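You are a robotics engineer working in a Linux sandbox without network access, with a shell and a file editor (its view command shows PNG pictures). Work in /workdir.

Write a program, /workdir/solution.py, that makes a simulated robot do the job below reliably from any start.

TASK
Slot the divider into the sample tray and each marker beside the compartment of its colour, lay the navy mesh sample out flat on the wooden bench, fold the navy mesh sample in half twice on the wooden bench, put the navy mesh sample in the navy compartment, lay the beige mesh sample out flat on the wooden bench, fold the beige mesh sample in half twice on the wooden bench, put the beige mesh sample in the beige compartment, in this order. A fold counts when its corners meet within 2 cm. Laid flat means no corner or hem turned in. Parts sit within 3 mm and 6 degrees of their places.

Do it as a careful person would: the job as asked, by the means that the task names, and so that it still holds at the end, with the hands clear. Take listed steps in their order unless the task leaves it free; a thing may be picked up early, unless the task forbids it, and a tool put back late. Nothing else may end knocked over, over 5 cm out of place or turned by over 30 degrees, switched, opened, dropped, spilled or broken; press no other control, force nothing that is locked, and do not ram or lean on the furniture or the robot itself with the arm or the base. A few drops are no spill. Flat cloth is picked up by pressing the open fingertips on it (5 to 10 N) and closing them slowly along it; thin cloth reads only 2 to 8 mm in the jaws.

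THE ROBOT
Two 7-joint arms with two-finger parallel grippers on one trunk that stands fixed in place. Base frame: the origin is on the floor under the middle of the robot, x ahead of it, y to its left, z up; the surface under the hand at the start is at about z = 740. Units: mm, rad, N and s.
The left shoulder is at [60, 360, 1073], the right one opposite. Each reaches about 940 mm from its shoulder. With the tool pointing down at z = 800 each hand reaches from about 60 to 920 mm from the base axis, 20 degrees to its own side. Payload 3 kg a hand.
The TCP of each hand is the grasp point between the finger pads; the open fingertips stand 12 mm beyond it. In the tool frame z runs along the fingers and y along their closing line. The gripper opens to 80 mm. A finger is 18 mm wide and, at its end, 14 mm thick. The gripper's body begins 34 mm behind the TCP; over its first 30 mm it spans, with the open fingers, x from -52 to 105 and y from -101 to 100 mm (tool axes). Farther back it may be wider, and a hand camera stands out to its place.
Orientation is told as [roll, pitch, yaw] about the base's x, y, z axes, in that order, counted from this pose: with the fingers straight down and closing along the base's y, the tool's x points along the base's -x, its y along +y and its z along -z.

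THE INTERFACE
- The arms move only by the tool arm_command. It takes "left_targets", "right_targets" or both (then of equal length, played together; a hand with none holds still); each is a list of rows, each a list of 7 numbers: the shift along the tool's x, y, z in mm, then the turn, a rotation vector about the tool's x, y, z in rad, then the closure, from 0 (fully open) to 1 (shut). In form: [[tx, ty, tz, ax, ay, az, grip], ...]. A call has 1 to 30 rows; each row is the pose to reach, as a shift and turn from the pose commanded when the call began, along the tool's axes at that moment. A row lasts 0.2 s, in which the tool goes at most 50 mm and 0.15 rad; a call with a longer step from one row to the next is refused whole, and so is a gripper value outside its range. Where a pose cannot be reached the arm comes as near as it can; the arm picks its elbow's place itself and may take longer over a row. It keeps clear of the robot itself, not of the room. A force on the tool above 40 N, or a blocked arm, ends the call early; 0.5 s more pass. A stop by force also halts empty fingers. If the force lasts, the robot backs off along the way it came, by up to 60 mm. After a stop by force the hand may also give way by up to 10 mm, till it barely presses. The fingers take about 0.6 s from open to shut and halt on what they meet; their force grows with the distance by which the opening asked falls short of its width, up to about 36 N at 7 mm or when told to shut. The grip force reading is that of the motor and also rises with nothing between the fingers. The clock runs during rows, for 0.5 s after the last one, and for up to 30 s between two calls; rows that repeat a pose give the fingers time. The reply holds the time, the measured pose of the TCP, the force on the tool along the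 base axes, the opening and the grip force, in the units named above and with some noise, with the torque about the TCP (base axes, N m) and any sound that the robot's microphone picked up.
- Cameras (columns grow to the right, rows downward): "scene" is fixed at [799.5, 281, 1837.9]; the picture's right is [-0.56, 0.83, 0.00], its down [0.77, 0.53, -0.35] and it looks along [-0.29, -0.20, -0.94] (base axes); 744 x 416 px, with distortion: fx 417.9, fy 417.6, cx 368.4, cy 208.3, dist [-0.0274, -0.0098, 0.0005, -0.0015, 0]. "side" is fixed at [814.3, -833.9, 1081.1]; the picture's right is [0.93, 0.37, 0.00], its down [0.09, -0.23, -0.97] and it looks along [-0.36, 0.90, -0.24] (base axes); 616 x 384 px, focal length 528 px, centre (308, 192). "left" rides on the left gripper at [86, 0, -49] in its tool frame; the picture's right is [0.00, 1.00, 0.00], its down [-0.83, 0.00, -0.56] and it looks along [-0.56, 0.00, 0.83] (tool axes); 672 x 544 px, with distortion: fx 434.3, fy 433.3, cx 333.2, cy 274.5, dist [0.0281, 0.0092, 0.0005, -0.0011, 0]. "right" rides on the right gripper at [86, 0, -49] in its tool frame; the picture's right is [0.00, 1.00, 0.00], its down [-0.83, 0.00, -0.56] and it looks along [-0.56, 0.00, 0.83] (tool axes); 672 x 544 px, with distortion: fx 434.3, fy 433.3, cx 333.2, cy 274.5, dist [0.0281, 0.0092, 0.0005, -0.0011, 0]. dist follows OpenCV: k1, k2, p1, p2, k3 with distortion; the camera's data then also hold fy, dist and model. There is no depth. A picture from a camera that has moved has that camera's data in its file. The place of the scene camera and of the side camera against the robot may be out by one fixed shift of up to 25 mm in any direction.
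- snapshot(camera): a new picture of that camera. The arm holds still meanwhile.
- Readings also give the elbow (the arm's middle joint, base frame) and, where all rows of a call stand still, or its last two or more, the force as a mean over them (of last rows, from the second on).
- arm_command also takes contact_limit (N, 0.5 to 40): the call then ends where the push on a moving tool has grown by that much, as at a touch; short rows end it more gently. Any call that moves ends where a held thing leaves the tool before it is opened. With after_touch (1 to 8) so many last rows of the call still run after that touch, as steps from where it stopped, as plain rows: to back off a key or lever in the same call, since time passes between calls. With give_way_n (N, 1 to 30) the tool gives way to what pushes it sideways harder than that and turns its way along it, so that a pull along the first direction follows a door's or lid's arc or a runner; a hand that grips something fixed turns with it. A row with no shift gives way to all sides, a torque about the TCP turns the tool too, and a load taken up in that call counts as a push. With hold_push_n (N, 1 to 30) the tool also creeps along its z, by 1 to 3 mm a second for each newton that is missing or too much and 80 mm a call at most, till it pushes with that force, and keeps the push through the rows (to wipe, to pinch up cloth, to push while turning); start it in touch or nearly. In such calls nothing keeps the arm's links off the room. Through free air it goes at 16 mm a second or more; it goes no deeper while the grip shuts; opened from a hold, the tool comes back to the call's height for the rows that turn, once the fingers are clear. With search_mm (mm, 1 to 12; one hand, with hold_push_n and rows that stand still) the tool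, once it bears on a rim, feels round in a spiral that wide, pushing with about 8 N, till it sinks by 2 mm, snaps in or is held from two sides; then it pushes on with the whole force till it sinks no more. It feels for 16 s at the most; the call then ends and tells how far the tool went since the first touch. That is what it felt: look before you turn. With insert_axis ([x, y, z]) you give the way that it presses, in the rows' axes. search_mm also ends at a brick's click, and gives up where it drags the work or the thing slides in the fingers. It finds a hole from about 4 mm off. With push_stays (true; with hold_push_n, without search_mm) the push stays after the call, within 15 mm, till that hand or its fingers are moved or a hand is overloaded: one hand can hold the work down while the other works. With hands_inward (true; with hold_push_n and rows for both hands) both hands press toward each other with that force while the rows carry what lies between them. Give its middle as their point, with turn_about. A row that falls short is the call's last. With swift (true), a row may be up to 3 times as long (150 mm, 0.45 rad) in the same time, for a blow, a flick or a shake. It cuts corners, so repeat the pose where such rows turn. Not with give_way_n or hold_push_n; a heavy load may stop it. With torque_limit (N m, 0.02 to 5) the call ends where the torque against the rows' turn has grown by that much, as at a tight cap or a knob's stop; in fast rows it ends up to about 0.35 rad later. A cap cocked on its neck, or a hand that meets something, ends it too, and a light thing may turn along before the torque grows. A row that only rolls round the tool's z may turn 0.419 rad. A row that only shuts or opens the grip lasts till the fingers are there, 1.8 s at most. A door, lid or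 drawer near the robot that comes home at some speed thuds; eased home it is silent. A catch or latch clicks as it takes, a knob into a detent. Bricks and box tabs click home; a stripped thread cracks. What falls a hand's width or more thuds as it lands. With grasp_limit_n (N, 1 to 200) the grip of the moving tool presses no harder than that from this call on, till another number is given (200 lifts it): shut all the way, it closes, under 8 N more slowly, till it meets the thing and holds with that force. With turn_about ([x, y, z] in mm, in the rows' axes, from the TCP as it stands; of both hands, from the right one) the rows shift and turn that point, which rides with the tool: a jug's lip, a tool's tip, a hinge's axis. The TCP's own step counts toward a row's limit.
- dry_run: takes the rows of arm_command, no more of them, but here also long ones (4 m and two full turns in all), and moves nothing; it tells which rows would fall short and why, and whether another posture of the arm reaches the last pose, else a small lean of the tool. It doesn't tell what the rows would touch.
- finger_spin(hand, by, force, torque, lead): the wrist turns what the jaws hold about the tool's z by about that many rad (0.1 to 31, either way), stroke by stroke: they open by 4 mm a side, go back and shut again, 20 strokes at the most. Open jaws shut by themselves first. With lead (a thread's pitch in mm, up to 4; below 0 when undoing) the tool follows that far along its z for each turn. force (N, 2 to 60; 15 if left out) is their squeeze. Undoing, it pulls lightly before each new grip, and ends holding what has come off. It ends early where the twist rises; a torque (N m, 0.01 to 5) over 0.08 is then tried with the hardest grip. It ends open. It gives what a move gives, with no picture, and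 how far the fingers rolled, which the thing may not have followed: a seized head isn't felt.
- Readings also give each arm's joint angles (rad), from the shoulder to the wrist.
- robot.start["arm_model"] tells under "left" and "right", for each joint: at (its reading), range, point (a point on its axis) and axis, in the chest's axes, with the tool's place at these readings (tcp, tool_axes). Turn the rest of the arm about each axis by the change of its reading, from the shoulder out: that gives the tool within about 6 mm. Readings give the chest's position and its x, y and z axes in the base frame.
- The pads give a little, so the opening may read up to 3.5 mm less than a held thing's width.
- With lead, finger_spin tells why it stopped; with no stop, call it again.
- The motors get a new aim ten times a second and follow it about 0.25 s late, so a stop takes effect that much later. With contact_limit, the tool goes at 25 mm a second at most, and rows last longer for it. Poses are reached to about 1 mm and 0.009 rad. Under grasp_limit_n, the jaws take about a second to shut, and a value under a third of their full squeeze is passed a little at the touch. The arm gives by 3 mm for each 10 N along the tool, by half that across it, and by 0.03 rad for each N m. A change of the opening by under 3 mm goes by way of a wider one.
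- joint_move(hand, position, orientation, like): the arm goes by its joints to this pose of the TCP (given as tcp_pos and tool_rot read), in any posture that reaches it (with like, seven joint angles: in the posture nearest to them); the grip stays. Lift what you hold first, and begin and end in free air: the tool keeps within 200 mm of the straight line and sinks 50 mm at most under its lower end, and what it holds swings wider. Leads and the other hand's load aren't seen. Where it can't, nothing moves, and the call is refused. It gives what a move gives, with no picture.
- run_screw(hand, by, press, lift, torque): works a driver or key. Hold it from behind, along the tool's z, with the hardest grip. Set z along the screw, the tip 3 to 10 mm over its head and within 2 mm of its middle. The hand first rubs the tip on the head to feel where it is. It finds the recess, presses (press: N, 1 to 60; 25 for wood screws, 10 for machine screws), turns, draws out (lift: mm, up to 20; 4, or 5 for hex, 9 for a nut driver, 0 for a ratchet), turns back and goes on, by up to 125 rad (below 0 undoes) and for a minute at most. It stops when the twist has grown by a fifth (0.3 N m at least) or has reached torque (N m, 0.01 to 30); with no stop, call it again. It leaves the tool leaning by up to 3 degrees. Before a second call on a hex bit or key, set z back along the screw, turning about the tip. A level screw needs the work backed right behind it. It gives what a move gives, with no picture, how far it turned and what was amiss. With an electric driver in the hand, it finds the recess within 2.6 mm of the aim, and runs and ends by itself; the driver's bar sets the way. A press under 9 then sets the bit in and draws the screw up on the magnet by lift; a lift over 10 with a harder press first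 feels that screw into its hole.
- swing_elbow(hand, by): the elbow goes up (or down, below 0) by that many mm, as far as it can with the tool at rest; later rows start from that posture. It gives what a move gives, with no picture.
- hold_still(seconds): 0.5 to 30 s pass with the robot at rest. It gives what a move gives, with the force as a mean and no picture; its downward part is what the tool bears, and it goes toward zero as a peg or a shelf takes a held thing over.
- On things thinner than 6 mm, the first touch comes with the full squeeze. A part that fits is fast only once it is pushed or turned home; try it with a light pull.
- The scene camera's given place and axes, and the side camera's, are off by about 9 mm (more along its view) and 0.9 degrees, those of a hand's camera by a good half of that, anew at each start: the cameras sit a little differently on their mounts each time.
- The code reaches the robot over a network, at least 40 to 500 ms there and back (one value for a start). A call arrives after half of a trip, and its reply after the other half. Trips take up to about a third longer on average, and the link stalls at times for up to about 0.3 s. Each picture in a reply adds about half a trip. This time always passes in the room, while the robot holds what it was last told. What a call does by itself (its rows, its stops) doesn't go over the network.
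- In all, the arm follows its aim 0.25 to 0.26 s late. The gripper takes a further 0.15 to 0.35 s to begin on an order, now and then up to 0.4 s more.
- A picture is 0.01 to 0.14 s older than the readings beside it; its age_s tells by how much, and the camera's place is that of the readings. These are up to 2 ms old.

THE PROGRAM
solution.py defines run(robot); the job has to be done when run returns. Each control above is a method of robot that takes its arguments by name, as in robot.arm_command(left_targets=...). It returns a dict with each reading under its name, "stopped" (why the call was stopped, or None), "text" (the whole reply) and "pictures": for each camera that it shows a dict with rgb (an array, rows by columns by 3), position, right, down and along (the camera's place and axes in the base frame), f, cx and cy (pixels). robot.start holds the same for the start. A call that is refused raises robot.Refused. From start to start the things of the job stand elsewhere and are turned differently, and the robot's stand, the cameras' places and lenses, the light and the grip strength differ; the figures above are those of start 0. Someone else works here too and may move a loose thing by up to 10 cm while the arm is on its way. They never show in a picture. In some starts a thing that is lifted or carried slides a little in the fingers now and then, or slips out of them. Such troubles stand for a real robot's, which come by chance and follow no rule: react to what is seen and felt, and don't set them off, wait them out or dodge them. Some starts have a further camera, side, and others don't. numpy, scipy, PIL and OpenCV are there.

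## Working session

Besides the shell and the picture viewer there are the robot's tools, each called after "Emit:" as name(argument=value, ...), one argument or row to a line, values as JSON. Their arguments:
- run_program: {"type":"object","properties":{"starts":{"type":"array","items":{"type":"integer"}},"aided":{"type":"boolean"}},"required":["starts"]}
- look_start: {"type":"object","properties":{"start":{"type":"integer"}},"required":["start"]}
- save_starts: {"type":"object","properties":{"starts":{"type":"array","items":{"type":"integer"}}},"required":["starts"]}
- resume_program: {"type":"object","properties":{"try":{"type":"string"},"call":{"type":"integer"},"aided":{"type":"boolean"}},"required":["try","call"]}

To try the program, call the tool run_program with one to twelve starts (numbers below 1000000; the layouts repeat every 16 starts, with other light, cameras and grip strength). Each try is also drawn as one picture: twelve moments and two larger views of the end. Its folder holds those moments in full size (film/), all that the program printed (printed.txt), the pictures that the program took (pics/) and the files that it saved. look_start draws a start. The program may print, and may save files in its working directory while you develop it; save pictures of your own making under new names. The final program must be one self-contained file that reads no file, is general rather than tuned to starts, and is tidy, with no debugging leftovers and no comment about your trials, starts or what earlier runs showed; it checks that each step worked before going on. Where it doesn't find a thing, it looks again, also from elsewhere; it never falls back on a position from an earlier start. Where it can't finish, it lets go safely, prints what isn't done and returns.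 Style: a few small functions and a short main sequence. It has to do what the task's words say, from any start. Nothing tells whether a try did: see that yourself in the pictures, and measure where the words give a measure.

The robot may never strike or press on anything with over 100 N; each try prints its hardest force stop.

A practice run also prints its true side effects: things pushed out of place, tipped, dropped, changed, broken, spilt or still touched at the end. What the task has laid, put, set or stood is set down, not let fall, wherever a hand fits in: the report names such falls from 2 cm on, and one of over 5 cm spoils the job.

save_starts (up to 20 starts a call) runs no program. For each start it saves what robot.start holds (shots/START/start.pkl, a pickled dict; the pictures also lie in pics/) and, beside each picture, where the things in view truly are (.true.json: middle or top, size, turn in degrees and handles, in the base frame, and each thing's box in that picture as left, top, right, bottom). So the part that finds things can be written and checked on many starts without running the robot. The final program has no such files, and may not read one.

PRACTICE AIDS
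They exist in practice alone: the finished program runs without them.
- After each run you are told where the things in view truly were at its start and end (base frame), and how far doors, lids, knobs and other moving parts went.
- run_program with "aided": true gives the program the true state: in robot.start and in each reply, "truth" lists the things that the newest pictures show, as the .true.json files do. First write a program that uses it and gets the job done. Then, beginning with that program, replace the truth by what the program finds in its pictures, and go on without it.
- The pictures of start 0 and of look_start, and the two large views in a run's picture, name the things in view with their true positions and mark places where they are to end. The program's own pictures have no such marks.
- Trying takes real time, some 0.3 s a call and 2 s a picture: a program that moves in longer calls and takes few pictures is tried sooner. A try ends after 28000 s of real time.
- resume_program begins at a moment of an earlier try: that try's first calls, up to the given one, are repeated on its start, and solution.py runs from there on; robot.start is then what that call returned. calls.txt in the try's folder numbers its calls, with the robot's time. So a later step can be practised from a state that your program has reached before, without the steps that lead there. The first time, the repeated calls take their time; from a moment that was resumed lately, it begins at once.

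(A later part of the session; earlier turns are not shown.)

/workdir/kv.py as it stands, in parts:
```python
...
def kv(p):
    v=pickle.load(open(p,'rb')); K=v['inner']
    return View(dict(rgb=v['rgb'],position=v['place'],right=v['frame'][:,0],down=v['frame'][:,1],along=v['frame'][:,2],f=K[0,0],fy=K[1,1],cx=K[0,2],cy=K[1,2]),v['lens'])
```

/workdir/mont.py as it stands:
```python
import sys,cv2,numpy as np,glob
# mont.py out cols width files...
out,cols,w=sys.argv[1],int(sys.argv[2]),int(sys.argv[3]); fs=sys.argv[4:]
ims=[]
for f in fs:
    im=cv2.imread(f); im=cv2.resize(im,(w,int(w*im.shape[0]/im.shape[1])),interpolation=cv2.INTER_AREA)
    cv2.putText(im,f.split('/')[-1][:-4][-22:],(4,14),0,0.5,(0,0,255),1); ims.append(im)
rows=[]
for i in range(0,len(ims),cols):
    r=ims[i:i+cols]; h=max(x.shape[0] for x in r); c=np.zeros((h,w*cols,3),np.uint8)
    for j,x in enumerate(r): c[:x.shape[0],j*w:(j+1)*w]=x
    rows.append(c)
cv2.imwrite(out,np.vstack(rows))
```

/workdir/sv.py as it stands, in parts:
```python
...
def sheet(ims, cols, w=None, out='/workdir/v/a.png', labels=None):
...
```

```bash
cd /workdir && cat lib/50_cell.py; cat sm.sh sv.py kv.py
```

```text
# ---------------------------------------------------------------- fitting out the tray

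class Cell:
    """The robot at the bench, with what it has seen of the tray and the parts."""

    def __init__(self, robot):
        self.arms = Arms(robot)
        self.tray = None
        self.parts = {}
        self.last_seen = {}

    def survey_tray(self):
        """Finds the tray and, from several sides of it, how the right camera sits on its mount."""
        arms = self.arms
        arms.park("left")
        for x, y in ((600, -330), (600, 50), (560, -700), (600, -330)):
            view = arms.look("right", vec(x, y, BENCH), 620, 0.42)
            pose = view and tray_in(view)
            if not pose:
                continue
            views = [view] + [arms.look("right", pose[0], *how) for how in ((480, 0.2, 0), (380, 0.3, 1.57), (420, 0.4, -0.9))]
            views = [view for view in views if view]
            seeds = [TRAY.fit([view], *TRAY.hunt([view], pose[0][None], pose[1][None], [10, 10, 6, .02, .02, .03]),
                              range(6), signed=True) for view in views]
            self.tray = TRAY.fit(views, at(pose[0], BENCH), yawed(bearing(pose[1][:, 0])), [0, 1, 5],
                                 [arms.lens["right"]], True, seeds)
            log('tray', self.tray[0], np.degrees(bearing(self.tray[1][:, 0])), [round(float(TRAY.score([view], *self.tray)), 2) for view in views])
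            if len(views) > 2 and min(TRAY.score([view], *self.tray) for view in views) > 0.5:
                return
            arms.lens["right"][:] = 0
        raise Trouble("the tray was not found")

    def survey_left(self):
        """Finds, from the tray, how the left camera sits on its mount."""
        arms = self.arms
        arms.park("right")
        for how in ((560, 0.6, -1.2), (620, 0.7, -1.0), (520, 0.7, -1.4)):
            view = arms.look("left", self.tray[0] + [0, 60, 0], *how)
            if view:
                seed = TRAY.hunt([view], self.tray[0][None], self.tray[1][None], [10, 10, 6, .02, .02, .03])
                TRAY.fit([view], *self.tray, [], [arms.lens["left"]], True, [TRAY.fit([view], *seed, range(6), signed=True)])
                log('left lens', arms.lens['left'] * [100, 100, 100, 1, 1, 1], TRAY.score([view], *self.tray))
                if TRAY.score([view], *self.tray) > 0.5:
                    break
                arms.lens["left"][:] = 0
        arms.park("left")

    def check_tray(self):
        """Looks where the tray stands now, and returns the picture."""
        for how in ((450, 0.2, 0.0), (560, 0.3, 1.2), (600, 0.4, -0.6)):
            view = self.arms.look("right", self.tray[0], *how)
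            pose = view and (tray_near(view, *self.tray, 8) or tray_near(view, *self.tray, 120))
            if pose:
                self.tray = pose
                return view
        raise Trouble("the tray was lost from sight")

    def find_parts(self, name, others):
        """Looks for a part, first where it was last, then all over the bench; notes the others seen with it."""
        first = self.last_seen.get(name, self.tray[0] + [130, 350, 0])
        spots = sorted(lattice((450, 750), (-650, -350, -50, 250), [BENCH]), key=lambda spot: span(spot, first))
        for k, spot in enumerate([at(first, BENCH)] * 2 + spots):
            ways = ((450, 0.45, 0.3), (380, 0.5, 1.2), (420, 0.55, -0.4)) if k != 1 else ((300, 0.3, 0), (330, 0.4, 1.7), (330, 0.6, 0.7))
            views = [view for view in (self.arms.look("right", spot, *how) for how in ways) if view]
            for each in [name, *others]:
                pose = search_part(views, each, spot, 240) or (each == name and search_part(views, each, spot, 240, 27))
                if pose:
                    self.parts[each], self.last_seen[each] = pose, pose[0]
                    log('found', each, pose[0], pose[1][2], *truth(each, pose))
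                    if each == name:
                        found = views
            if name in self.parts:
                return found
        raise Trouble(f"the {NAME[name]} was not found")

    def obstacles(self, name):
        return fixed_boxes(self.tray) + [(*pose, SIZE[other]) for other, pose in self.parts.items() if other != name]

    def free_spot(self, room):
        """A bare place on the bench beside the tray."""
        wanted = at(self.tray[0] + [-130, 330, 0], BENCH)
        spots, view = grid(wanted, 120, 10), self.arms.look("right", wanted, 520, 0.1)
        if view is None:
            raise Trouble("no place to put a part down is in view")
        spot = spots[np.argmax(np.minimum(view.room_at(spots), room) - 0.1 * np.linalg.norm(spots - wanted, axis=1))]
        log('free', spot - wanted, view.room_at(spots).max())
        return spot

    def holds(self, hand, grasp):
        return abs(self.arms.width(hand) - grasp.width + 1) < 3

    def let_go(self, hand, gap):
        arms = self.arms
        arms.move(hand, gap=gap, rows=2)
        arms.glide({hand: [(arms.pos(hand) - arms.axes(hand)[:, 2] * 25,), (arms.pos(hand) - arms.axes(hand)[:, 2] * 25 + UP * 50,)]},
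                   step=15)

    def pick(self, name, grasp, views):
        """Takes a part up with the right hand, if a last look shows it still in its place."""
        arms, pose = self.arms, self.parts.pop(name)
        pos, axes = grasp.hand(pose, closed=False)
        arms.move("right", gap=80)
        if not arms.travel("right", pos - axes[:, 2] * 65, axes) and not arms.travel("right", pos + UP * 60, axes):
            return False
        view = arms.photo("right")
        nearby = BOX[name].hunt([view], pose[0][None], pose[1][None], [1, 1, 1, .01, .01, .01], 5)
        log('last look', BOX[name].score([view], *nearby), nearby[0] - pose[0])
        if BOX[name].score([view], *nearby) < 0.35 or np.linalg.norm(nearby[0] - pose[0]) > 7:
            return False
        pos, axes = grasp.hand(refine(views + [view], name, *pose), closed=False)
        arms.move("right", pos - axes[:, 2] * 32, axes, grasp.gap(), rows=4, step=12)
        arms.touch("right", pos, axes)
        if np.linalg.norm(pos - arms.pos("right")) < 8:
            arms.move("right", gap=0)
        if not self.holds("right", grasp):
            self.let_go("right", grasp.gap())
            return False
        pos = arms.pos("right")
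        # More than a newton hanging from the hand means that the part has caught on something.
        if arms.move("right", pos + UP * 16, step=4, contact_limit=6) and arms.weight("right") < 1.2:
            arms.move("right", pos + UP * 60, step=15)
            log('weight', arms.weight("right"))
            return self.holds("right", grasp)
        log('CAUGHT', arms.now['right_contact_force'])
        arms.touch("right", pos)
        self.let_go("right", grasp.gap())
        return False

    def bring(self, hand, name, grasp, goal, height):
        """Carries the held part to that height over a goal; tells whether it is there and still held."""
        arms = self.arms
        pos, axes = grasp.hand(goal)
        above = at(pos, max(pos[2] + 60, arms.pos(hand)[2]))
        done = arms.carry(hand, above, axes) and arms.move(hand, pos + UP * height, axes, step=15)
        self.last_seen[name] = arms.pos(hand) - arms.axes(hand) @ grasp.frame.T @ grasp.point
        return done and self.holds(hand, grasp)

    def put_down(self, hand, name, grasp, goal):
        if self.bring(hand, name, grasp, goal, 20):
            self.arms.touch(hand, grasp.hand(goal)[0] - UP * 12, limit=2.5)
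        self.let_go(hand, grasp.gap() + 8)

    def insert(self, name, grasp, goal):
        """Feels the held part into its slot; if it will not go, the part is stood on the bench."""
        arms = self.arms
        for offset in ((0, 0), (3, 1), (-3, -1)):
            if not self.bring("right", name, grasp, goal, 75):
                return False
            pose = tray_near(arms.photo("right"), *self.tray, 8)
            self.tray = pose or self.tray
            if not pose:
                self.check_tray()
            centre, axes = seat(self.tray, name)
            goal = centre + axes[:, :2] @ offset, axes @ yawed(np.pi * (axes[:, 0] @ goal[1][:, 0] < 0))
            if not self.bring("right", name, grasp, goal, 40):
                return False
            pos, axes = grasp.hand(goal)
            arms.settle("right", pos + UP * (TRAY_HEIGHT - SLOT[name][2] + 6), axes)
            arms.touch("right", pos, limit=2.5)
            for search in ({}, {"search_mm": 4}, {"search_mm": 4}):
                if arms.pos("right")[2] > pos[2] + 4 and self.holds("right", grasp):
                    arms.move("right", rows=10, hold_push_n=8, insert_axis=(-axes[2]).tolist(), **search)
                    log('left to go', name, search, arms.pos('right') - pos)
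            if arms.pos("right")[2] < pos[2] + 7 or arms.touch("right", pos + UP * 40, limit=12):
                self.let_go("right", grasp.width + 12)
                return True
        spot = self.free_spot(130)
        self.put_down("right", name, grasp, (spot + UP * SIZE[name][2] / 2, goal[1]))
        return False

    def press_home(self, name):
        """Presses on top of the slotted part with shut fingers; tells whether it is down on the tray's floor."""
        arms, (centre, axes) = self.arms, seat(self.tray, name)
        heights = []
        for shift in (85, -85) if name == "divider" else (0,):
            pos = centre + axes[:, 0] * shift + UP * (SIZE[name][2] / 2 + TIP)
            turn = tool(wrap(bearing(axes[:, 1]), np.pi))
            arms.move("right", gap=2)
            if not arms.carry("right", pos + UP * 45, turn):
                return False
            arms.move("right", pos + UP * 26, step=10)
            arms.touch("right", pos - UP * 5, limit=10)
            height = arms.pos("right")[2] - pos[2]
            log('pressed', name, height, arms.pos('right')[2], self.tray[0][2])
            arms.move("right", pos + UP * 45, step=15)
            heights.append(height)
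        return max(np.abs(heights)) < 2

    def hand_over(self, grasp, goal, spot):
        """The left hand takes the divider, which the right holds by its edges, and stands it on the bench."""
        arms = self.arms
        if not self.bring("right", "divider", grasp, goal, 0):
            return
        approach, outward = vec(0, -1, -1) / np.sqrt(2) @ goal[1], -np.sign(grasp.point[0]) * np.eye(3)[0]
        second = Grasp(outward * 70 - approach * 9, np.c_[outward, np.cross(approach, outward), approach], 0, SIZE["divider"][1])
        pos, axes = second.hand(goal)
        arms.move("left", gap=45)
        if arms.travel("left", pos - axes[:, 2] * 90, axes):
            arms.move("left", pos - axes[:, 2] * 35, axes, step=15)
            arms.touch("left", pos, axes)
            arms.move("left", gap=0, rows=8)
        if self.holds("left", second):
            self.let_go("right", 60)
            arms.park("right")
            turn = spin([np.pi / 4, 0, 0]) @ goal[1]
            self.put_down("left", "divider", second, (spot + UP * SIZE["divider"][2] / 2, turn))
        else:
            self.let_go("left", 45)
            arms.park("left")
            self.put_down("right", "divider", grasp, (spot + UP * SIZE["divider"][1] / 2, spin([-np.pi / 4, 0, 0]) @ goal[1]))
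        arms.park("left")

    def rearrange(self, name, views):
        """Moves a part to a bare place, and stands it up if that can be done."""
        pose, size = self.parts[name], SIZE[name]
        spot, flat = self.free_spot(size[0] / 2 + 60), levelled(pose[1])
        turns = yawed(np.radians([0, 45, -45, 90, -90, 135, -135, 180]))
        choices = [[(spot + UP * (abs(turn[2]) @ size / 2), turn) for turn in turns @ spin([tilt, 0, 0])] for tilt in (0, 0.16, -0.16)]
        choices.append([(spot + UP * (abs(flat[2]) @ size / 2), turn) for turn in turns @ flat])
        passing = name == "divider" and abs(flat[2, 1]) > 0.5
        if passing:
            lying = yawed(-bearing(flat[:, 0])) @ flat
            choices = [[(vec(520, 0, BENCH + 150), spin([np.pi / 4, 0, 0]) @ turn @ lying) for turn in yawed(vec(0, np.pi))]]
        for goals in choices:
            plan = plan_transfer(self.arms, grasps(name, pose[1]), pose, goals, self.obstacles(name))
            if plan:
                log('rearrange', name, plan[0].point, plan[0].frame[:, 2], plan[0].skew, plan[1][1][2])
                if self.pick(name, plan[0], views):
                    return self.hand_over(*plan, spot) if passing else self.put_down("right", name, *plan)
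                return None
        raise Trouble(f"the {NAME[name]} is out of the hand's reach")

    def slot(self, name, waiting):
        """Puts a part into its slot; waiting names the parts that still stand about."""
        for _ in range(9):
            self.parts.pop(name, None)
            views = self.find_parts(name, waiting)
            pose, (centre, axes) = self.parts[name], seat(self.tray, name)
            plan, upright = None, abs(pose[1][2, 2]) > 0.8
            if upright and span(pose[0], centre) < 6 and pose[0][2] < centre[2] + 10:
                if self.press_home(name):
                    break
                continue
            if upright:
                pose = self.parts[name] = pose[0], pose[1] * [1, np.sign(pose[1][2, 2]), np.sign(pose[1][2, 2])]
                thin = [grasp for grasp in grasps(name, pose[1]) if grasp.width == SIZE[name][1]]
                plan = plan_transfer(self.arms, thin, pose, [(centre, axes), (centre, axes @ yawed(np.pi))], self.obstacles(name))
            in_the_way = [other for other in waiting if other in self.parts and upright
                          and clearance(self.parts[other][0][None], [(*pose, SIZE[name])]) < 90]
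            if plan:
                log('plan', name, plan[0].point, plan[0].frame[:, 2], plan[0].skew)
                if self.pick(name, plan[0], views) and self.insert(name, *plan) and self.press_home(name):
                    break
            else:
                self.rearrange(min(in_the_way, key=lambda other: self.parts[other][0][1], default=name), views)
        else:
            raise Trouble(f"the {NAME[name]} would not go into its slot")
        self.parts[name] = seat(self.tray, name)
#!/bin/bash
# sm.sh run [pattern]: short logs of a run
date; for d in /workdir/runs/$1_*; do echo "== $(basename $d)"; grep -v "^  #" $d/log.txt | grep -E "${2:-.}" | sed 's/\.0\b//g' | cut -c1-${3:-130}; done
import pickle, glob, sys, numpy as np, cv2
src = ''.join(open(f).read() for f in sorted(glob.glob('/workdir/lib/[0-8]*.py')))
exec(src); log = lambda *a: None
def load(path):
    d = pickle.load(open(path,'rb')); out = {}; lens = {'left': np.zeros(6), 'right': np.zeros(6)}
    for k, v in d.items():
        if k == 'truth' or v is None: out[k] = v; continue
        K=v['inner']; w = View(dict(rgb=v['rgb'],position=v['place'],right=v['frame'][:,0],down=v['frame'][:,1],along=v['frame'][:,2],f=K[0,0],fy=K[1,1],cx=K[0,2],cy=K[1,2],dist=v['dist']),None)
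        w.lens = lens['left' if k[:2] in ('lt','lp','na','be') or k=='ovL' else 'right']; out[k] = w
    out['lens'] = lens
    return out
SV = {int(p.split('start')[1].split('/')[0]): p for p in glob.glob('/workdir/runs/024_*/survey.pkl')}
def sheet(ims, cols, w=None, out='/workdir/v/a.png', labels=None):
    ims = [np.clip(i,0,255).astype(np.uint8) for i in ims]
    ims = [cv2.cvtColor(i, cv2.COLOR_GRAY2RGB) if i.ndim==2 else i for i in ims]
    if w: ims = [cv2.resize(i,(w,int(i.shape[0]*w/i.shape[1])),interpolation=cv2.INTER_AREA if w<i.shape[1] else cv2.INTER_CUBIC) for i in ims]
    H = max(i.shape[0] for i in ims); W = max(i.shape[1] for i in ims); rows = -(-len(ims)//cols)
    S = np.zeros((rows*H, cols*W, 3), np.uint8)
    for k,i in enumerate(ims):
        y,x = k//cols*H, k%cols*W; S[y:y+i.shape[0], x:x+i.shape[1]] = i
        if labels: cv2.putText(S,str(labels[k]),(x+3,y+14),0,0.5,(255,0,0),1)
    cv2.imwrite(out, S[...,::-1])
def loadc(s):
    d=load(SV[s]); tray,lens=pickle.load(open('/workdir/calib.pkl','rb'))[s]
    for h in lens: d['lens'][h][:]=lens[h]
    d['tray']=tray
    return d
import json
def pv(path, lens):
    j=json.load(open(path[:-4]+'.json')); j=j.get('camera',j) if isinstance(j.get('camera'),dict) else j
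    j['rgb']=cv2.imread(path)[...,::-1]; return View(j,lens)
def calib(run):
    lens=np.zeros(6); P=sorted(glob.glob(run+'/pics/*_right.png'))[1:]; V=[pv(p,lens) for p in P]
    pose=tray_in(V[0]); views=V[:4]
    seeds = [TRAY.fit([view], *TRAY.hunt([view], pose[0][None], pose[1][None], [10, 10, 6, .02, .02, .03]), range(6), signed=True) for view in views]
    tray = TRAY.fit(views, at(pose[0], BENCH), yawed(bearing(pose[1][:, 0])), [0, 1, 5], [lens], True, seeds)
    return V, tray
def draw(m):
    t=m.tone; im=np.clip((280*np.exp(t)-12)/(1+np.exp(t)),0,255); im=np.clip((im-im[m.seen].mean())*1.3+140,0,255).astype(np.uint8); im[~m.seen]//=3
    P=lambda p:(int(round(p[1]-m.origin[1])),int(round(p[0]-m.origin[0])))
    if m.area:
        for p in m.outline[::2]: im[P(p)[::-1]]=(255,0,0)
    for c in m.corners:
        for l in c.legs: cv2.line(im,P(c.point),P(c.point+l*c.clear),(0,255,0),1)
        cv2.putText(im,str(int(c.clear)),P(c.point+c.legs.sum(0)*25),0,0.6,(255,255,0),2)
    return im
exec(open('/workdir/sv.py').read())
def kv(p):
    v=pickle.load(open(p,'rb')); K=v['inner']
    return View(dict(rgb=v['rgb'],position=v['place'],right=v['frame'][:,0],down=v['frame'][:,1],along=v['frame'][:,2],f=K[0,0],fy=K[1,1],cx=K[0,2],cy=K[1,2]),v['lens'])
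```

```bash
cd /workdir && for s in 5 6 12; do echo == $s; grep -v '^  #' runs/030_start$s/log.txt | cut -c1-200; tail -3 runs/030_start$s/log.txt | cut -c1-200; done
```

```text
== 5
tray_in 0.92
tray [552.34, -351.08, 740.0] 0.205 [0.92, 0.93, 0.91, 0.92]
left lens [-0.69, -0.13, 0.31, 2.14, -0.49, -12.39] 0.89
front 0.968 262.785
zone 262.785 49.65
see s01 navy 55511 True [390.0, 346.0] 275 258 128.7 [120, 60]
lay wide
refused it found no way there; nothing moved
see s02 navy 55564 True [390.0, 346.0] 274 258 128.3 [120, 48]
lay wide
still right [[-68.7, 59.1, 0.0], [-2.3, 2.4, 0.0]]
pinched [7.7, 7.4]
taut 244.368 297.701 [0.9, -2.8, -0.6] [0.9, 2.3, -0.6]
see s03 navy 57576 False [533.0, 53.0] 361 248 86.1 [120, 58, 51, 6]
see s04 navy 55194 True [524.0, 46.0] 360 241 90.0 [120, 58, 54]
lay wide
see s05 navy 55282 True [523.0, 46.0] 360 241 90.1 [120, 54, 53]
lay wide
see s06 navy 56823 True [533.0, 52.0] 360 246 86.0 [120, 54]
lay wide
see s07 navy 56849 True [532.0, 51.0] 360 246 86.0 [120, 57, 53]
lay wide
see s08 navy 55312 True [524.0, 46.0] 361 241 89.7 [120, 55, 54]
lay wide
see s09 navy 55706 True [528.0, 49.0] 360 244 87.8 [120, 56, 54]
lay wide
see s10 navy 55332 True [523.0, 45.0] 360 241 90.2 [120, 54, 6]
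lay wide
see s11 navy 55310 True [524.0, 46.0] 361 241 89.9 [120, 57, 54]
lay wide
see s12 navy 55315 True [524.0, 46.0] 361 241 89.8 [120, 57, 53]
lay wide
see s13 navy 55840 True [528.0, 49.0] 360 244 87.8 [120, 54]
lay wide
TROUBLE the navy sample would not lie flat
  #143 arm_c 2s t=259  l [614.1, 195.7, 860.7] f[-0.6, -0.1, 0.6] w79.6 r [426.7, -12.4, 859.7] f[-0.1, 0.9, -0.2] w79.9
  #144 snap left
TROUBLE the navy sample would not lie flat
== 6
tray_in 0.88
tray [552.65, -549.8, 740.0] 0.039 [0.88, 0.86, 0.87, 0.86]
left lens [0.49, -0.34, -0.64, 0.79, 3.26, -9.46] 0.83
front 0.903 263.539
zone 263.539 -149.657
see s01 navy 55760 True [389.0, 148.0] 275 258 128.5 [120, 60]
lay wide
still right [[-68.0, 58.2, 0.0], [-0.9, 0.7, 0.0], [30.4, 173.9, 0.0]]
pinched [6.8, 5.2]
taut 236.223 325.804 [0.7, -2.6, 0.1] [-1.0, 2.3, 0.1]
see s02 navy 58164 False [541.0, -150.0] 378 230 87.5 [120, 107, 53]
see s03 navy 57881 True [548.0, -146.0] 376 234 83.7 [120, 96, 51]
lay wide
still left [[-1.4, -2.0, 0.0], [97.4, 26.9, 0.0]]
pinched [0.0, 7.0]
see s04 navy 57476 True [552.0, -168.0] 382 223 87.6 [120, 103, 53, 6]
lay wide
still left [[-0.1, -1.0, 0.0]]
pinched [0.0, 5.6]
see s05 navy 58412 True [557.0, -171.0] 386 223 86.0 [120, 97, 54]
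lay wide
still left [[-0.6, -1.9, 0.0]]
pinched [0.0, 6.6]
see s06 navy 59256 True [558.0, -175.0] 399 225 85.6 [120, 101, 52]
lay wide
still left [[-0.9, -1.3, 0.0]]
pinched [0.1, 5.5]
see s07 navy 60152 True [558.0, -181.0] 406 223 85.7 [120, 99, 50]
lay wide
still left [[-0.6, -2.0, 0.0], [96.8, 38.3, 0.0]]
see s08 navy 60059 True [558.0, -181.0] 406 223 85.8 [120, 100, 49]
lay wide
still right [[-2.2, 1.0, 0.0], [102.8, -63.4, 0.0]]
pinched [11.1, 4.7]
taut 256.33 267.333 [-0.3, -4.1, 0.1] [0.0, 3.6, -0.4]
see s09 navy 40389 False [577.0, -141.0] 336 220 79.1 [120, 43]
see s10 navy 42836 True [573.0, -140.0] 333 222 80.3 []
lay wide
pinched [7.6, 5.7]
taut 286.6 321.403 [-0.3, -1.5, 1.3] [-0.3, 2.6, 0.0]
see s11 navy 36747 False [602.0, -136.0] 413 130 92.2 [96, 88, 67]
see s12 navy 43412 True [621.0, -134.0] 410 167 97.4 [88, 78, 76, 69]
lay wide
still right [[-0.4, -0.5, 0.0], [93.0, 58.6, 0.0]]
pinched [7.1, 0.0]
see s13 navy 43163 True [613.0, -127.0] 401 158 103.5 [85, 76, 70, 31]
lay wide
still right [[-0.4, -0.4, 0.0]]
pinched [6.4, 0.1]
see s14 navy 43239 True [614.0, -118.0] 399 161 107.5 [92, 80, 77, 69]
lay wide
still right [[-1.1, -0.3, 0.0]]
pinched [8.0, 0.3]
see s15 navy 43892 True [613.0, -98.0] 417 162 109.3 [120, 95, 84, 54]
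lay wide
still left [[0.6, -1.5, 0.0], [0.0, -166.8, 0.0]]
pinched [0.0, 7.1]
TROUBLE the navy sample would not lie flat
  #214 arm_c 13s t=389  l [554.6, 38.0, 758.0] f[0.0, 0.5, -0.9] w55.7 r [645.8, -271.4, 759.0] f[0.0, -0.7, 0.1] w55.9
  #215 arm_c 7s t=392  l [555.5, 34.9, 924.5] f[-0.5, 0.1, -0.2] w79.9 r [643.8, -270.6, 925.3] f[-0.7, 0.7, 0.5] w80.0
TROUBLE the navy sample would not lie flat
== 12
tray_in 0.86
tray [652.92, -348.82, 740.0] 0.041 [0.85, 0.83, 0.85, 0.85]
left lens [0.49, 0.26, -0.59, 1.37, 0.04, -1.29] 0.8
front 0.971 363.81
zone 363.81 51.324
see s01 navy 55687 True [488.0, 351.0] 275 258 128.4 [120, 56]
lay wide
still right [[-0.8, -2.1, 0.0], [82.1, 106.6, 0.0], [-114.8, 113.7, 0.0]]
pinched [8.8, 4.3]
taut 241.014 288.905 [0.1, -2.8, -0.6] [0.6, 2.4, 0.5]
see s02 navy 73757 False [692.0, 75.0] 378 284 65.7 [120, 108]
see s03 navy 73428 True [687.0, 75.0] 390 274 67.9 [120, 108]
lay hem
still left [[-0.7, -0.5, 0.0], [108.1, -52.9, 0.0]]
still right [[-0.7, 0.3, 0.0], [123.4, -40.9, 0.0]]
pinched [8.7, 4.1]
taut 261.118 275.5 [0.0, -2.8, -0.2] [-0.1, 2.2, 0.2]
see s04 navy 110871 True [545.0, 59.0] 380 302 91.4 [120, 120, 120, 44]
lay drag
drag left [670.49, 211.76, 743.0] [509.1, 193.66, 765.0]
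still left [[-95.7, -5.6, 0.0], [2.3, -1.9, 0.0], [8.5, -170.4, 0.0]]
pinched [0.0]
see s05 navy 112576 True [546.0, 64.0] 381 302 91.3 [120, 120, 120, 120]
still left [[1.6, -170.4, 0.0], [122.3, -170.4, 0.0], [125.9, 0.6, 0.0], [-1.7, -0.7, 0.0]]
still right [[-2.1, -0.4, 0.0], [-4.9, 169.7, 0.0], [123.9, 169.7, 0.0]]
pinched [5.4, 4.4]
taut 256.012 261.003 [0.1, -2.4, 0.5] [-1.0, 3.1, 0.6]
below left [[24.5, 7.7, 0.0]]
below right [[4.5, -6.7, 0.0]]
fold1 255.003 370.723 [array([ 0.51908338,  1.16195209, 20.3       ]), array([ 0.75592845, -0.80018082, 20.2       ])] [546.0, 236.42, 743.0] [526.17, -133.78, 743.0]
see s08 navy 56162 True [611.0, 49.0] 393 153 88.0 [120, 76, 60]
pinched [8.4]
fold2 right 8.4 [-0.51, -0.2, 45.8]
see s09 navy 28807 True [611.0, 151.0] 196 152 90.0 [120, 120, 120, 120]
tray_near 0.85 [0.14, -0.19, 0.0]
pinched [10.0]
stow 8.5
see s10 beige 61676 True [828.0, 401.0] 342 249 106.8 [120, 120, 52]
lay drag
drag left [821.89, 248.74, 743.0] [472.96, -63.41, 765.0]
still left [[-55.8, 75.2, 0.0], [0.2, -1.2, 0.0], [61.9, 173.2, 0.0], [151.4, 76.1, 0.0], [151.1, 114.4, 0.0]]
pinched [7.0]
see s11 beige 98548 False [587.0, 89.0] 377 301 83.6 [120, 120, 68]
see s12 beige 98910 True [589.0, 89.0] 376 302 84.6 [120, 120, 90, 80]
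lay hem
still left [[-21.0, -171.2, 0.0], [111.8, -171.2, 0.0], [129.2, -12.0, 0.0], [2.8, -1.2, 0.0]]
still right [[118.7, 170.0, 0.0], [8.0, 5.9, 0.0]]
pinched [7.2, 8.4]
taut 258.786 273.801 [0.5, -1.8, 0.1] [-0.7, 2.4, 0.4]
see s13 beige 103993 True [528.0, 44.0] 380 300 84.3 [120, 120, 44, 44]
lay drag
drag left [675.15, 178.05, 743.0] [517.48, 196.96, 765.0]
still left [[-94.0, 9.8, 0.0], [0.2, -1.2, 0.0], [-13.9, -169.1, 0.0]]
pinched [6.4]
see s14 beige 82651 True [508.0, 73.0] 391 255 100.3 [120, 120, 112]
lay hem
still left [[3.0, -170.8, 0.0], [114.5, -170.8, 0.0], [121.2, 0.4, 0.0], [0.5, -0.8, 0.0]]
still right [[109.9, 170.6, 0.0], [109.9, 170.6, 0.0], [2.3, 5.6, 0.0], [-16.7, 170.6, 0.0]]
pinched [4.8, 8.1]
taut 260.131 268.906 [-1.0, -2.7, 0.5] [0.3, 2.7, 0.2]
see s15 beige 104719 True [531.0, 41.0] 380 298 86.6 [120, 120, 56, 48]
lay drag
drag right [639.24, -114.57, 743.0] [516.99, -94.15, 765.0]
still right [[-94.4, 12.2, 0.0], [0.5, 0.1, 0.0], [28.0, 170.7, 0.0]]
pinched [8.2]
see s16 beige 104650 True [517.0, 26.0] 383 301 77.5 [120, 120, 120, 120]
lay drag
drag left [418.91, 200.86, 743.0] [493.42, 184.66, 765.0]
still left [[-35.3, -172.4, 0.0], [86.2, -172.4, 0.0], [121.0, -27.2, 0.0], [0.7, -1.5, 0.0]]
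pinched [5.0]
see s17 beige 99755 True [520.0, 32.0] 385 287 75.5 [120, 120, 120]
lay drag
drag left [451.85, 211.86, 743.0] [472.39, 165.4, 765.0]
pinched [6.2]
  #258 arm_c 6s t=500  l [452.8, 210.2, 765.1] f[-0.8, 0.6, 4.8] w70.3
  #259 arm_c 35s t=509  l [452.9, 210.4, 755.5] f[-1.0, -0.7, 6.8] w6.2
pinched [6.2]
```

```bash
cd /workdir && python mont.py v/a.png 4 400 runs/030_start5/s0[1-4].jpg runs/030_start6/s0[1-4].jpg runs/030_start6/s{08,10,12,15}.jpg && python mont.py v/b.png 4 400 runs/030_start12/s{01,03,04,05,08,09,10,12,13,14,15,16}.jpg
```

```text
(no output)
```

View /workdir/v/a.png

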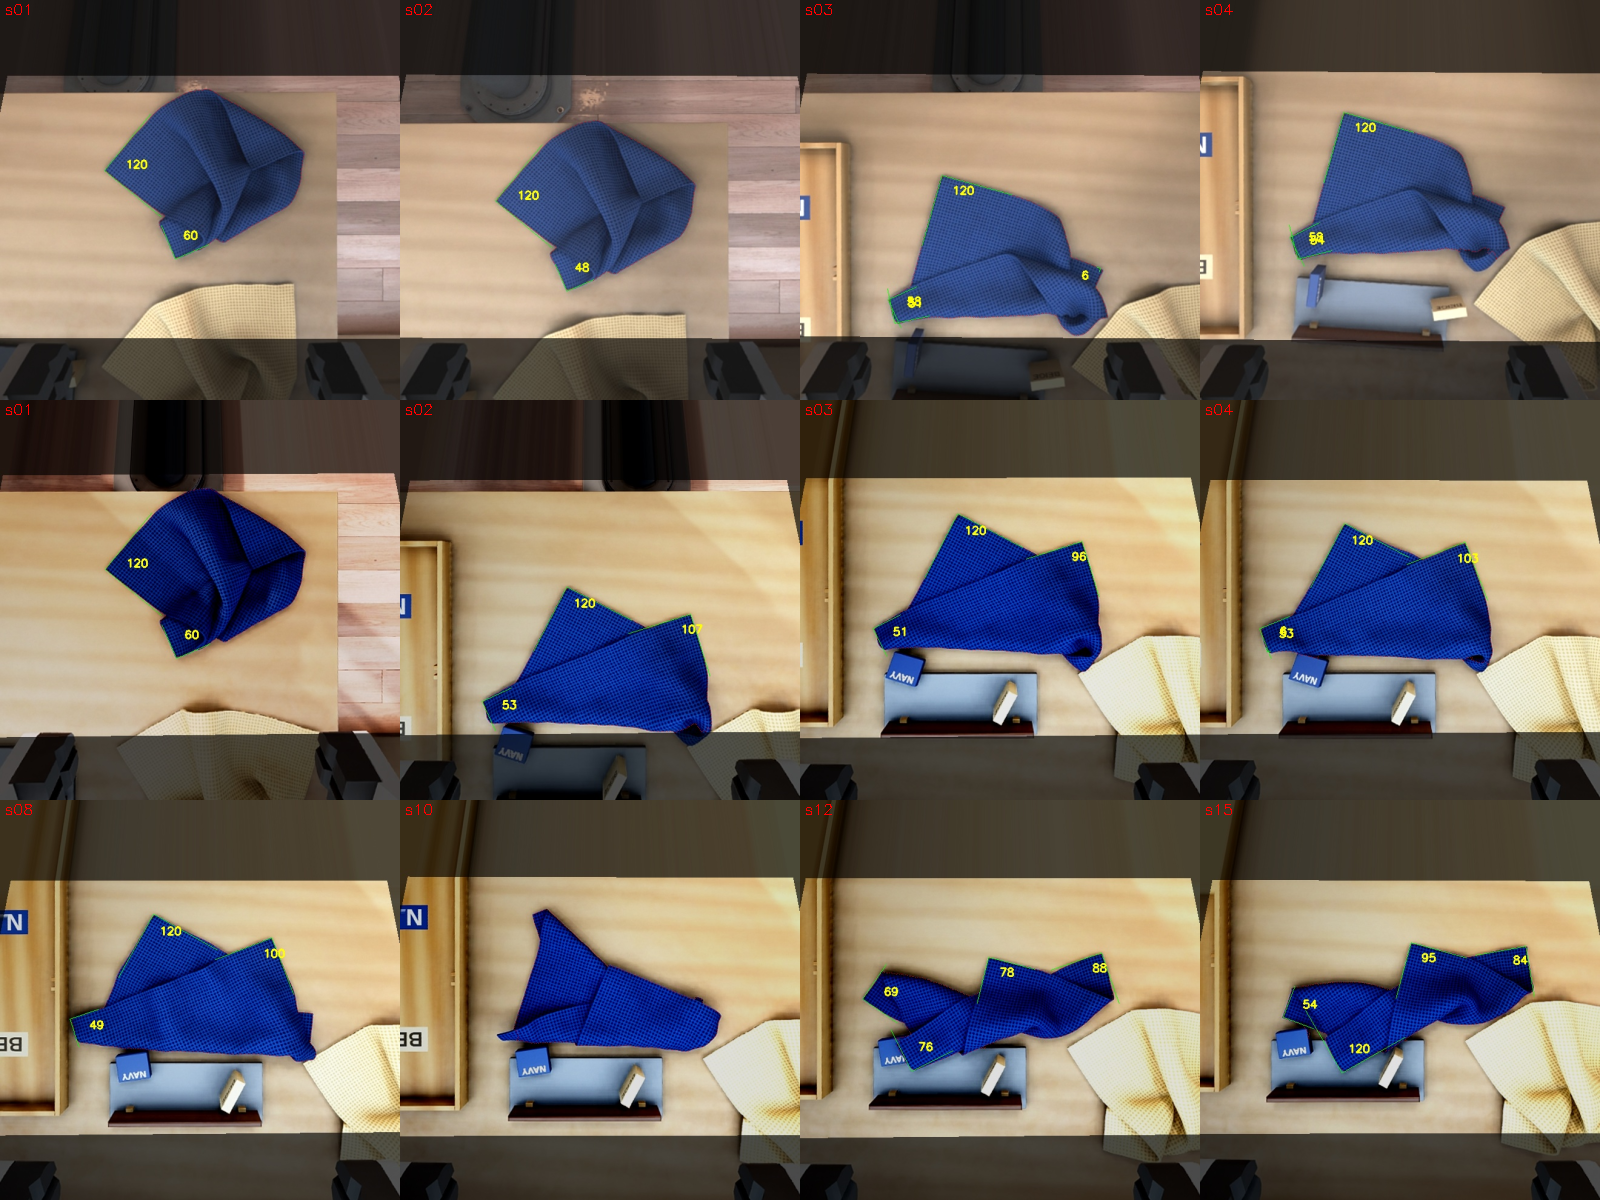

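View /workdir/v/b.png

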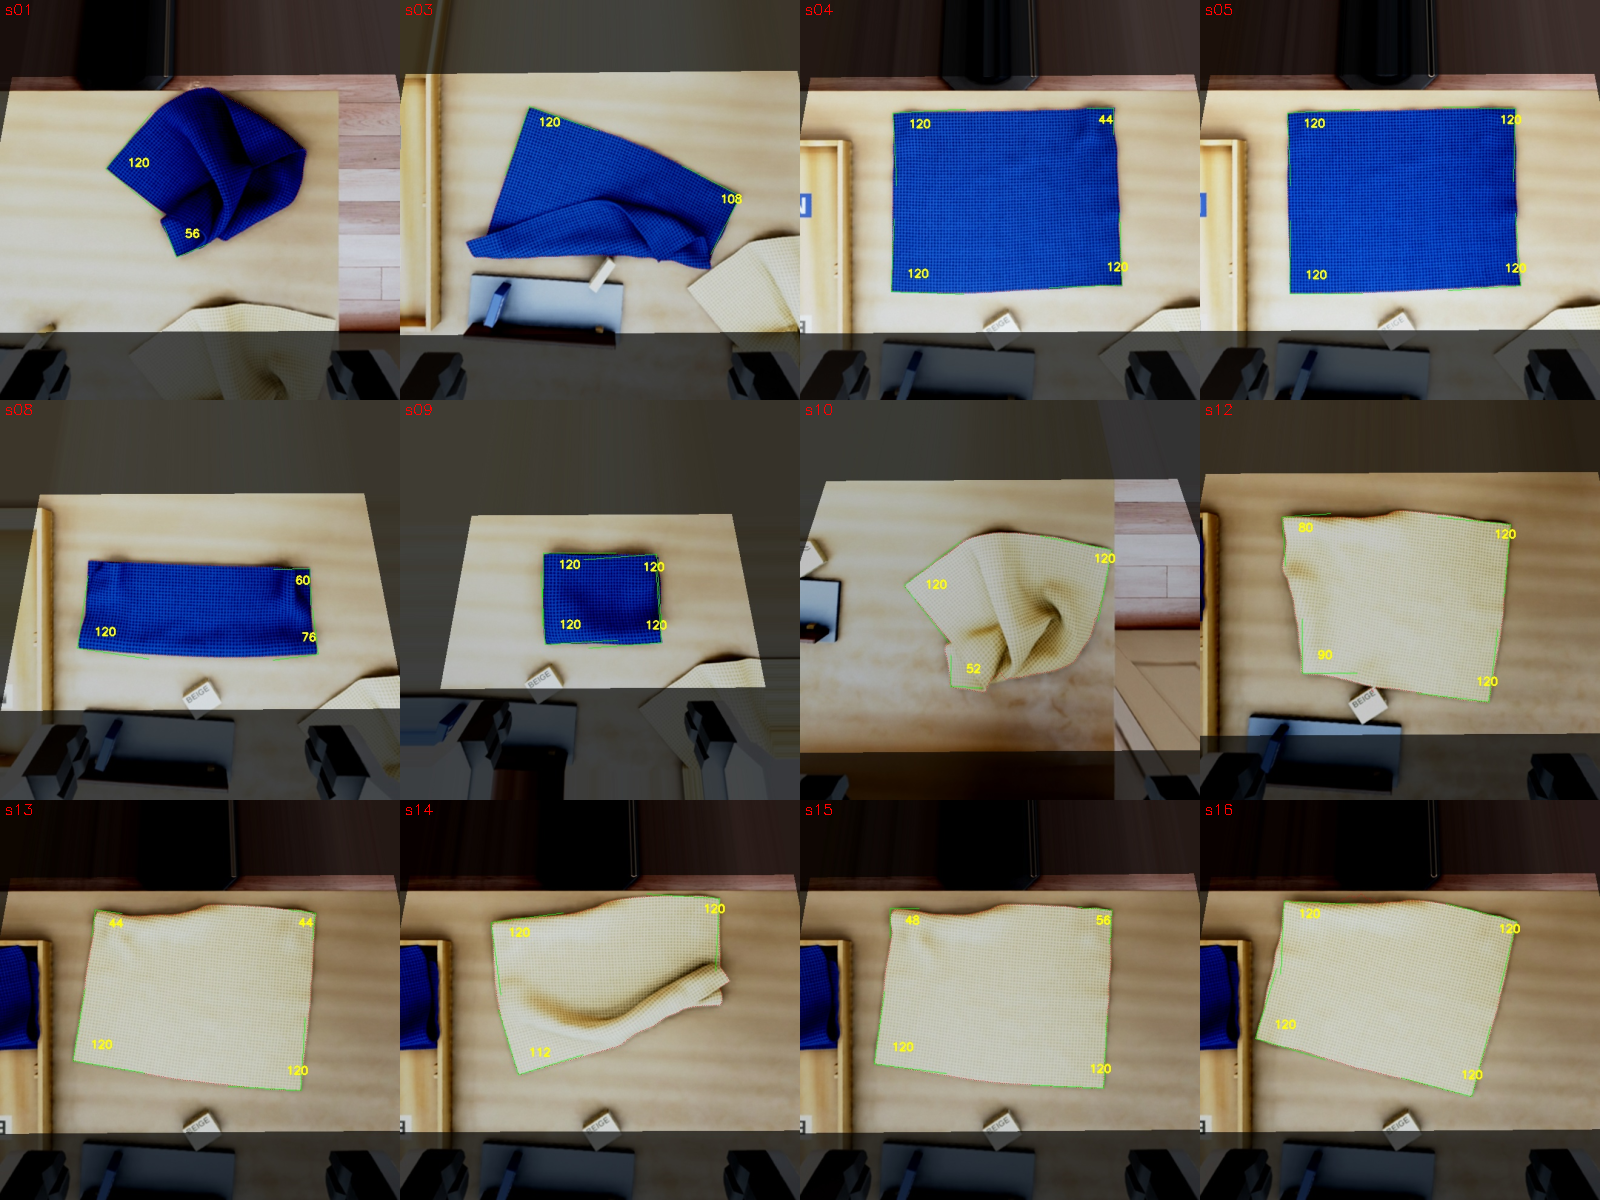

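```bash
cd /workdir && cat > t0.py <<'E'
exec(open('kv.py').read())
ims=[];L=[]
for t in ('strip','stack','tray'):
    for w in ('top','corner'):
        v=kv(f'runs/030_start12/navy_{t}_{w}.pkl'); ims.append(np.clip(v.rgb[:430],0,255)**0.7*255**0.3); L.append(t+w)
sheet(ims,2,672,labels=L)
E
python t0.py
```

```text
(no output)
```

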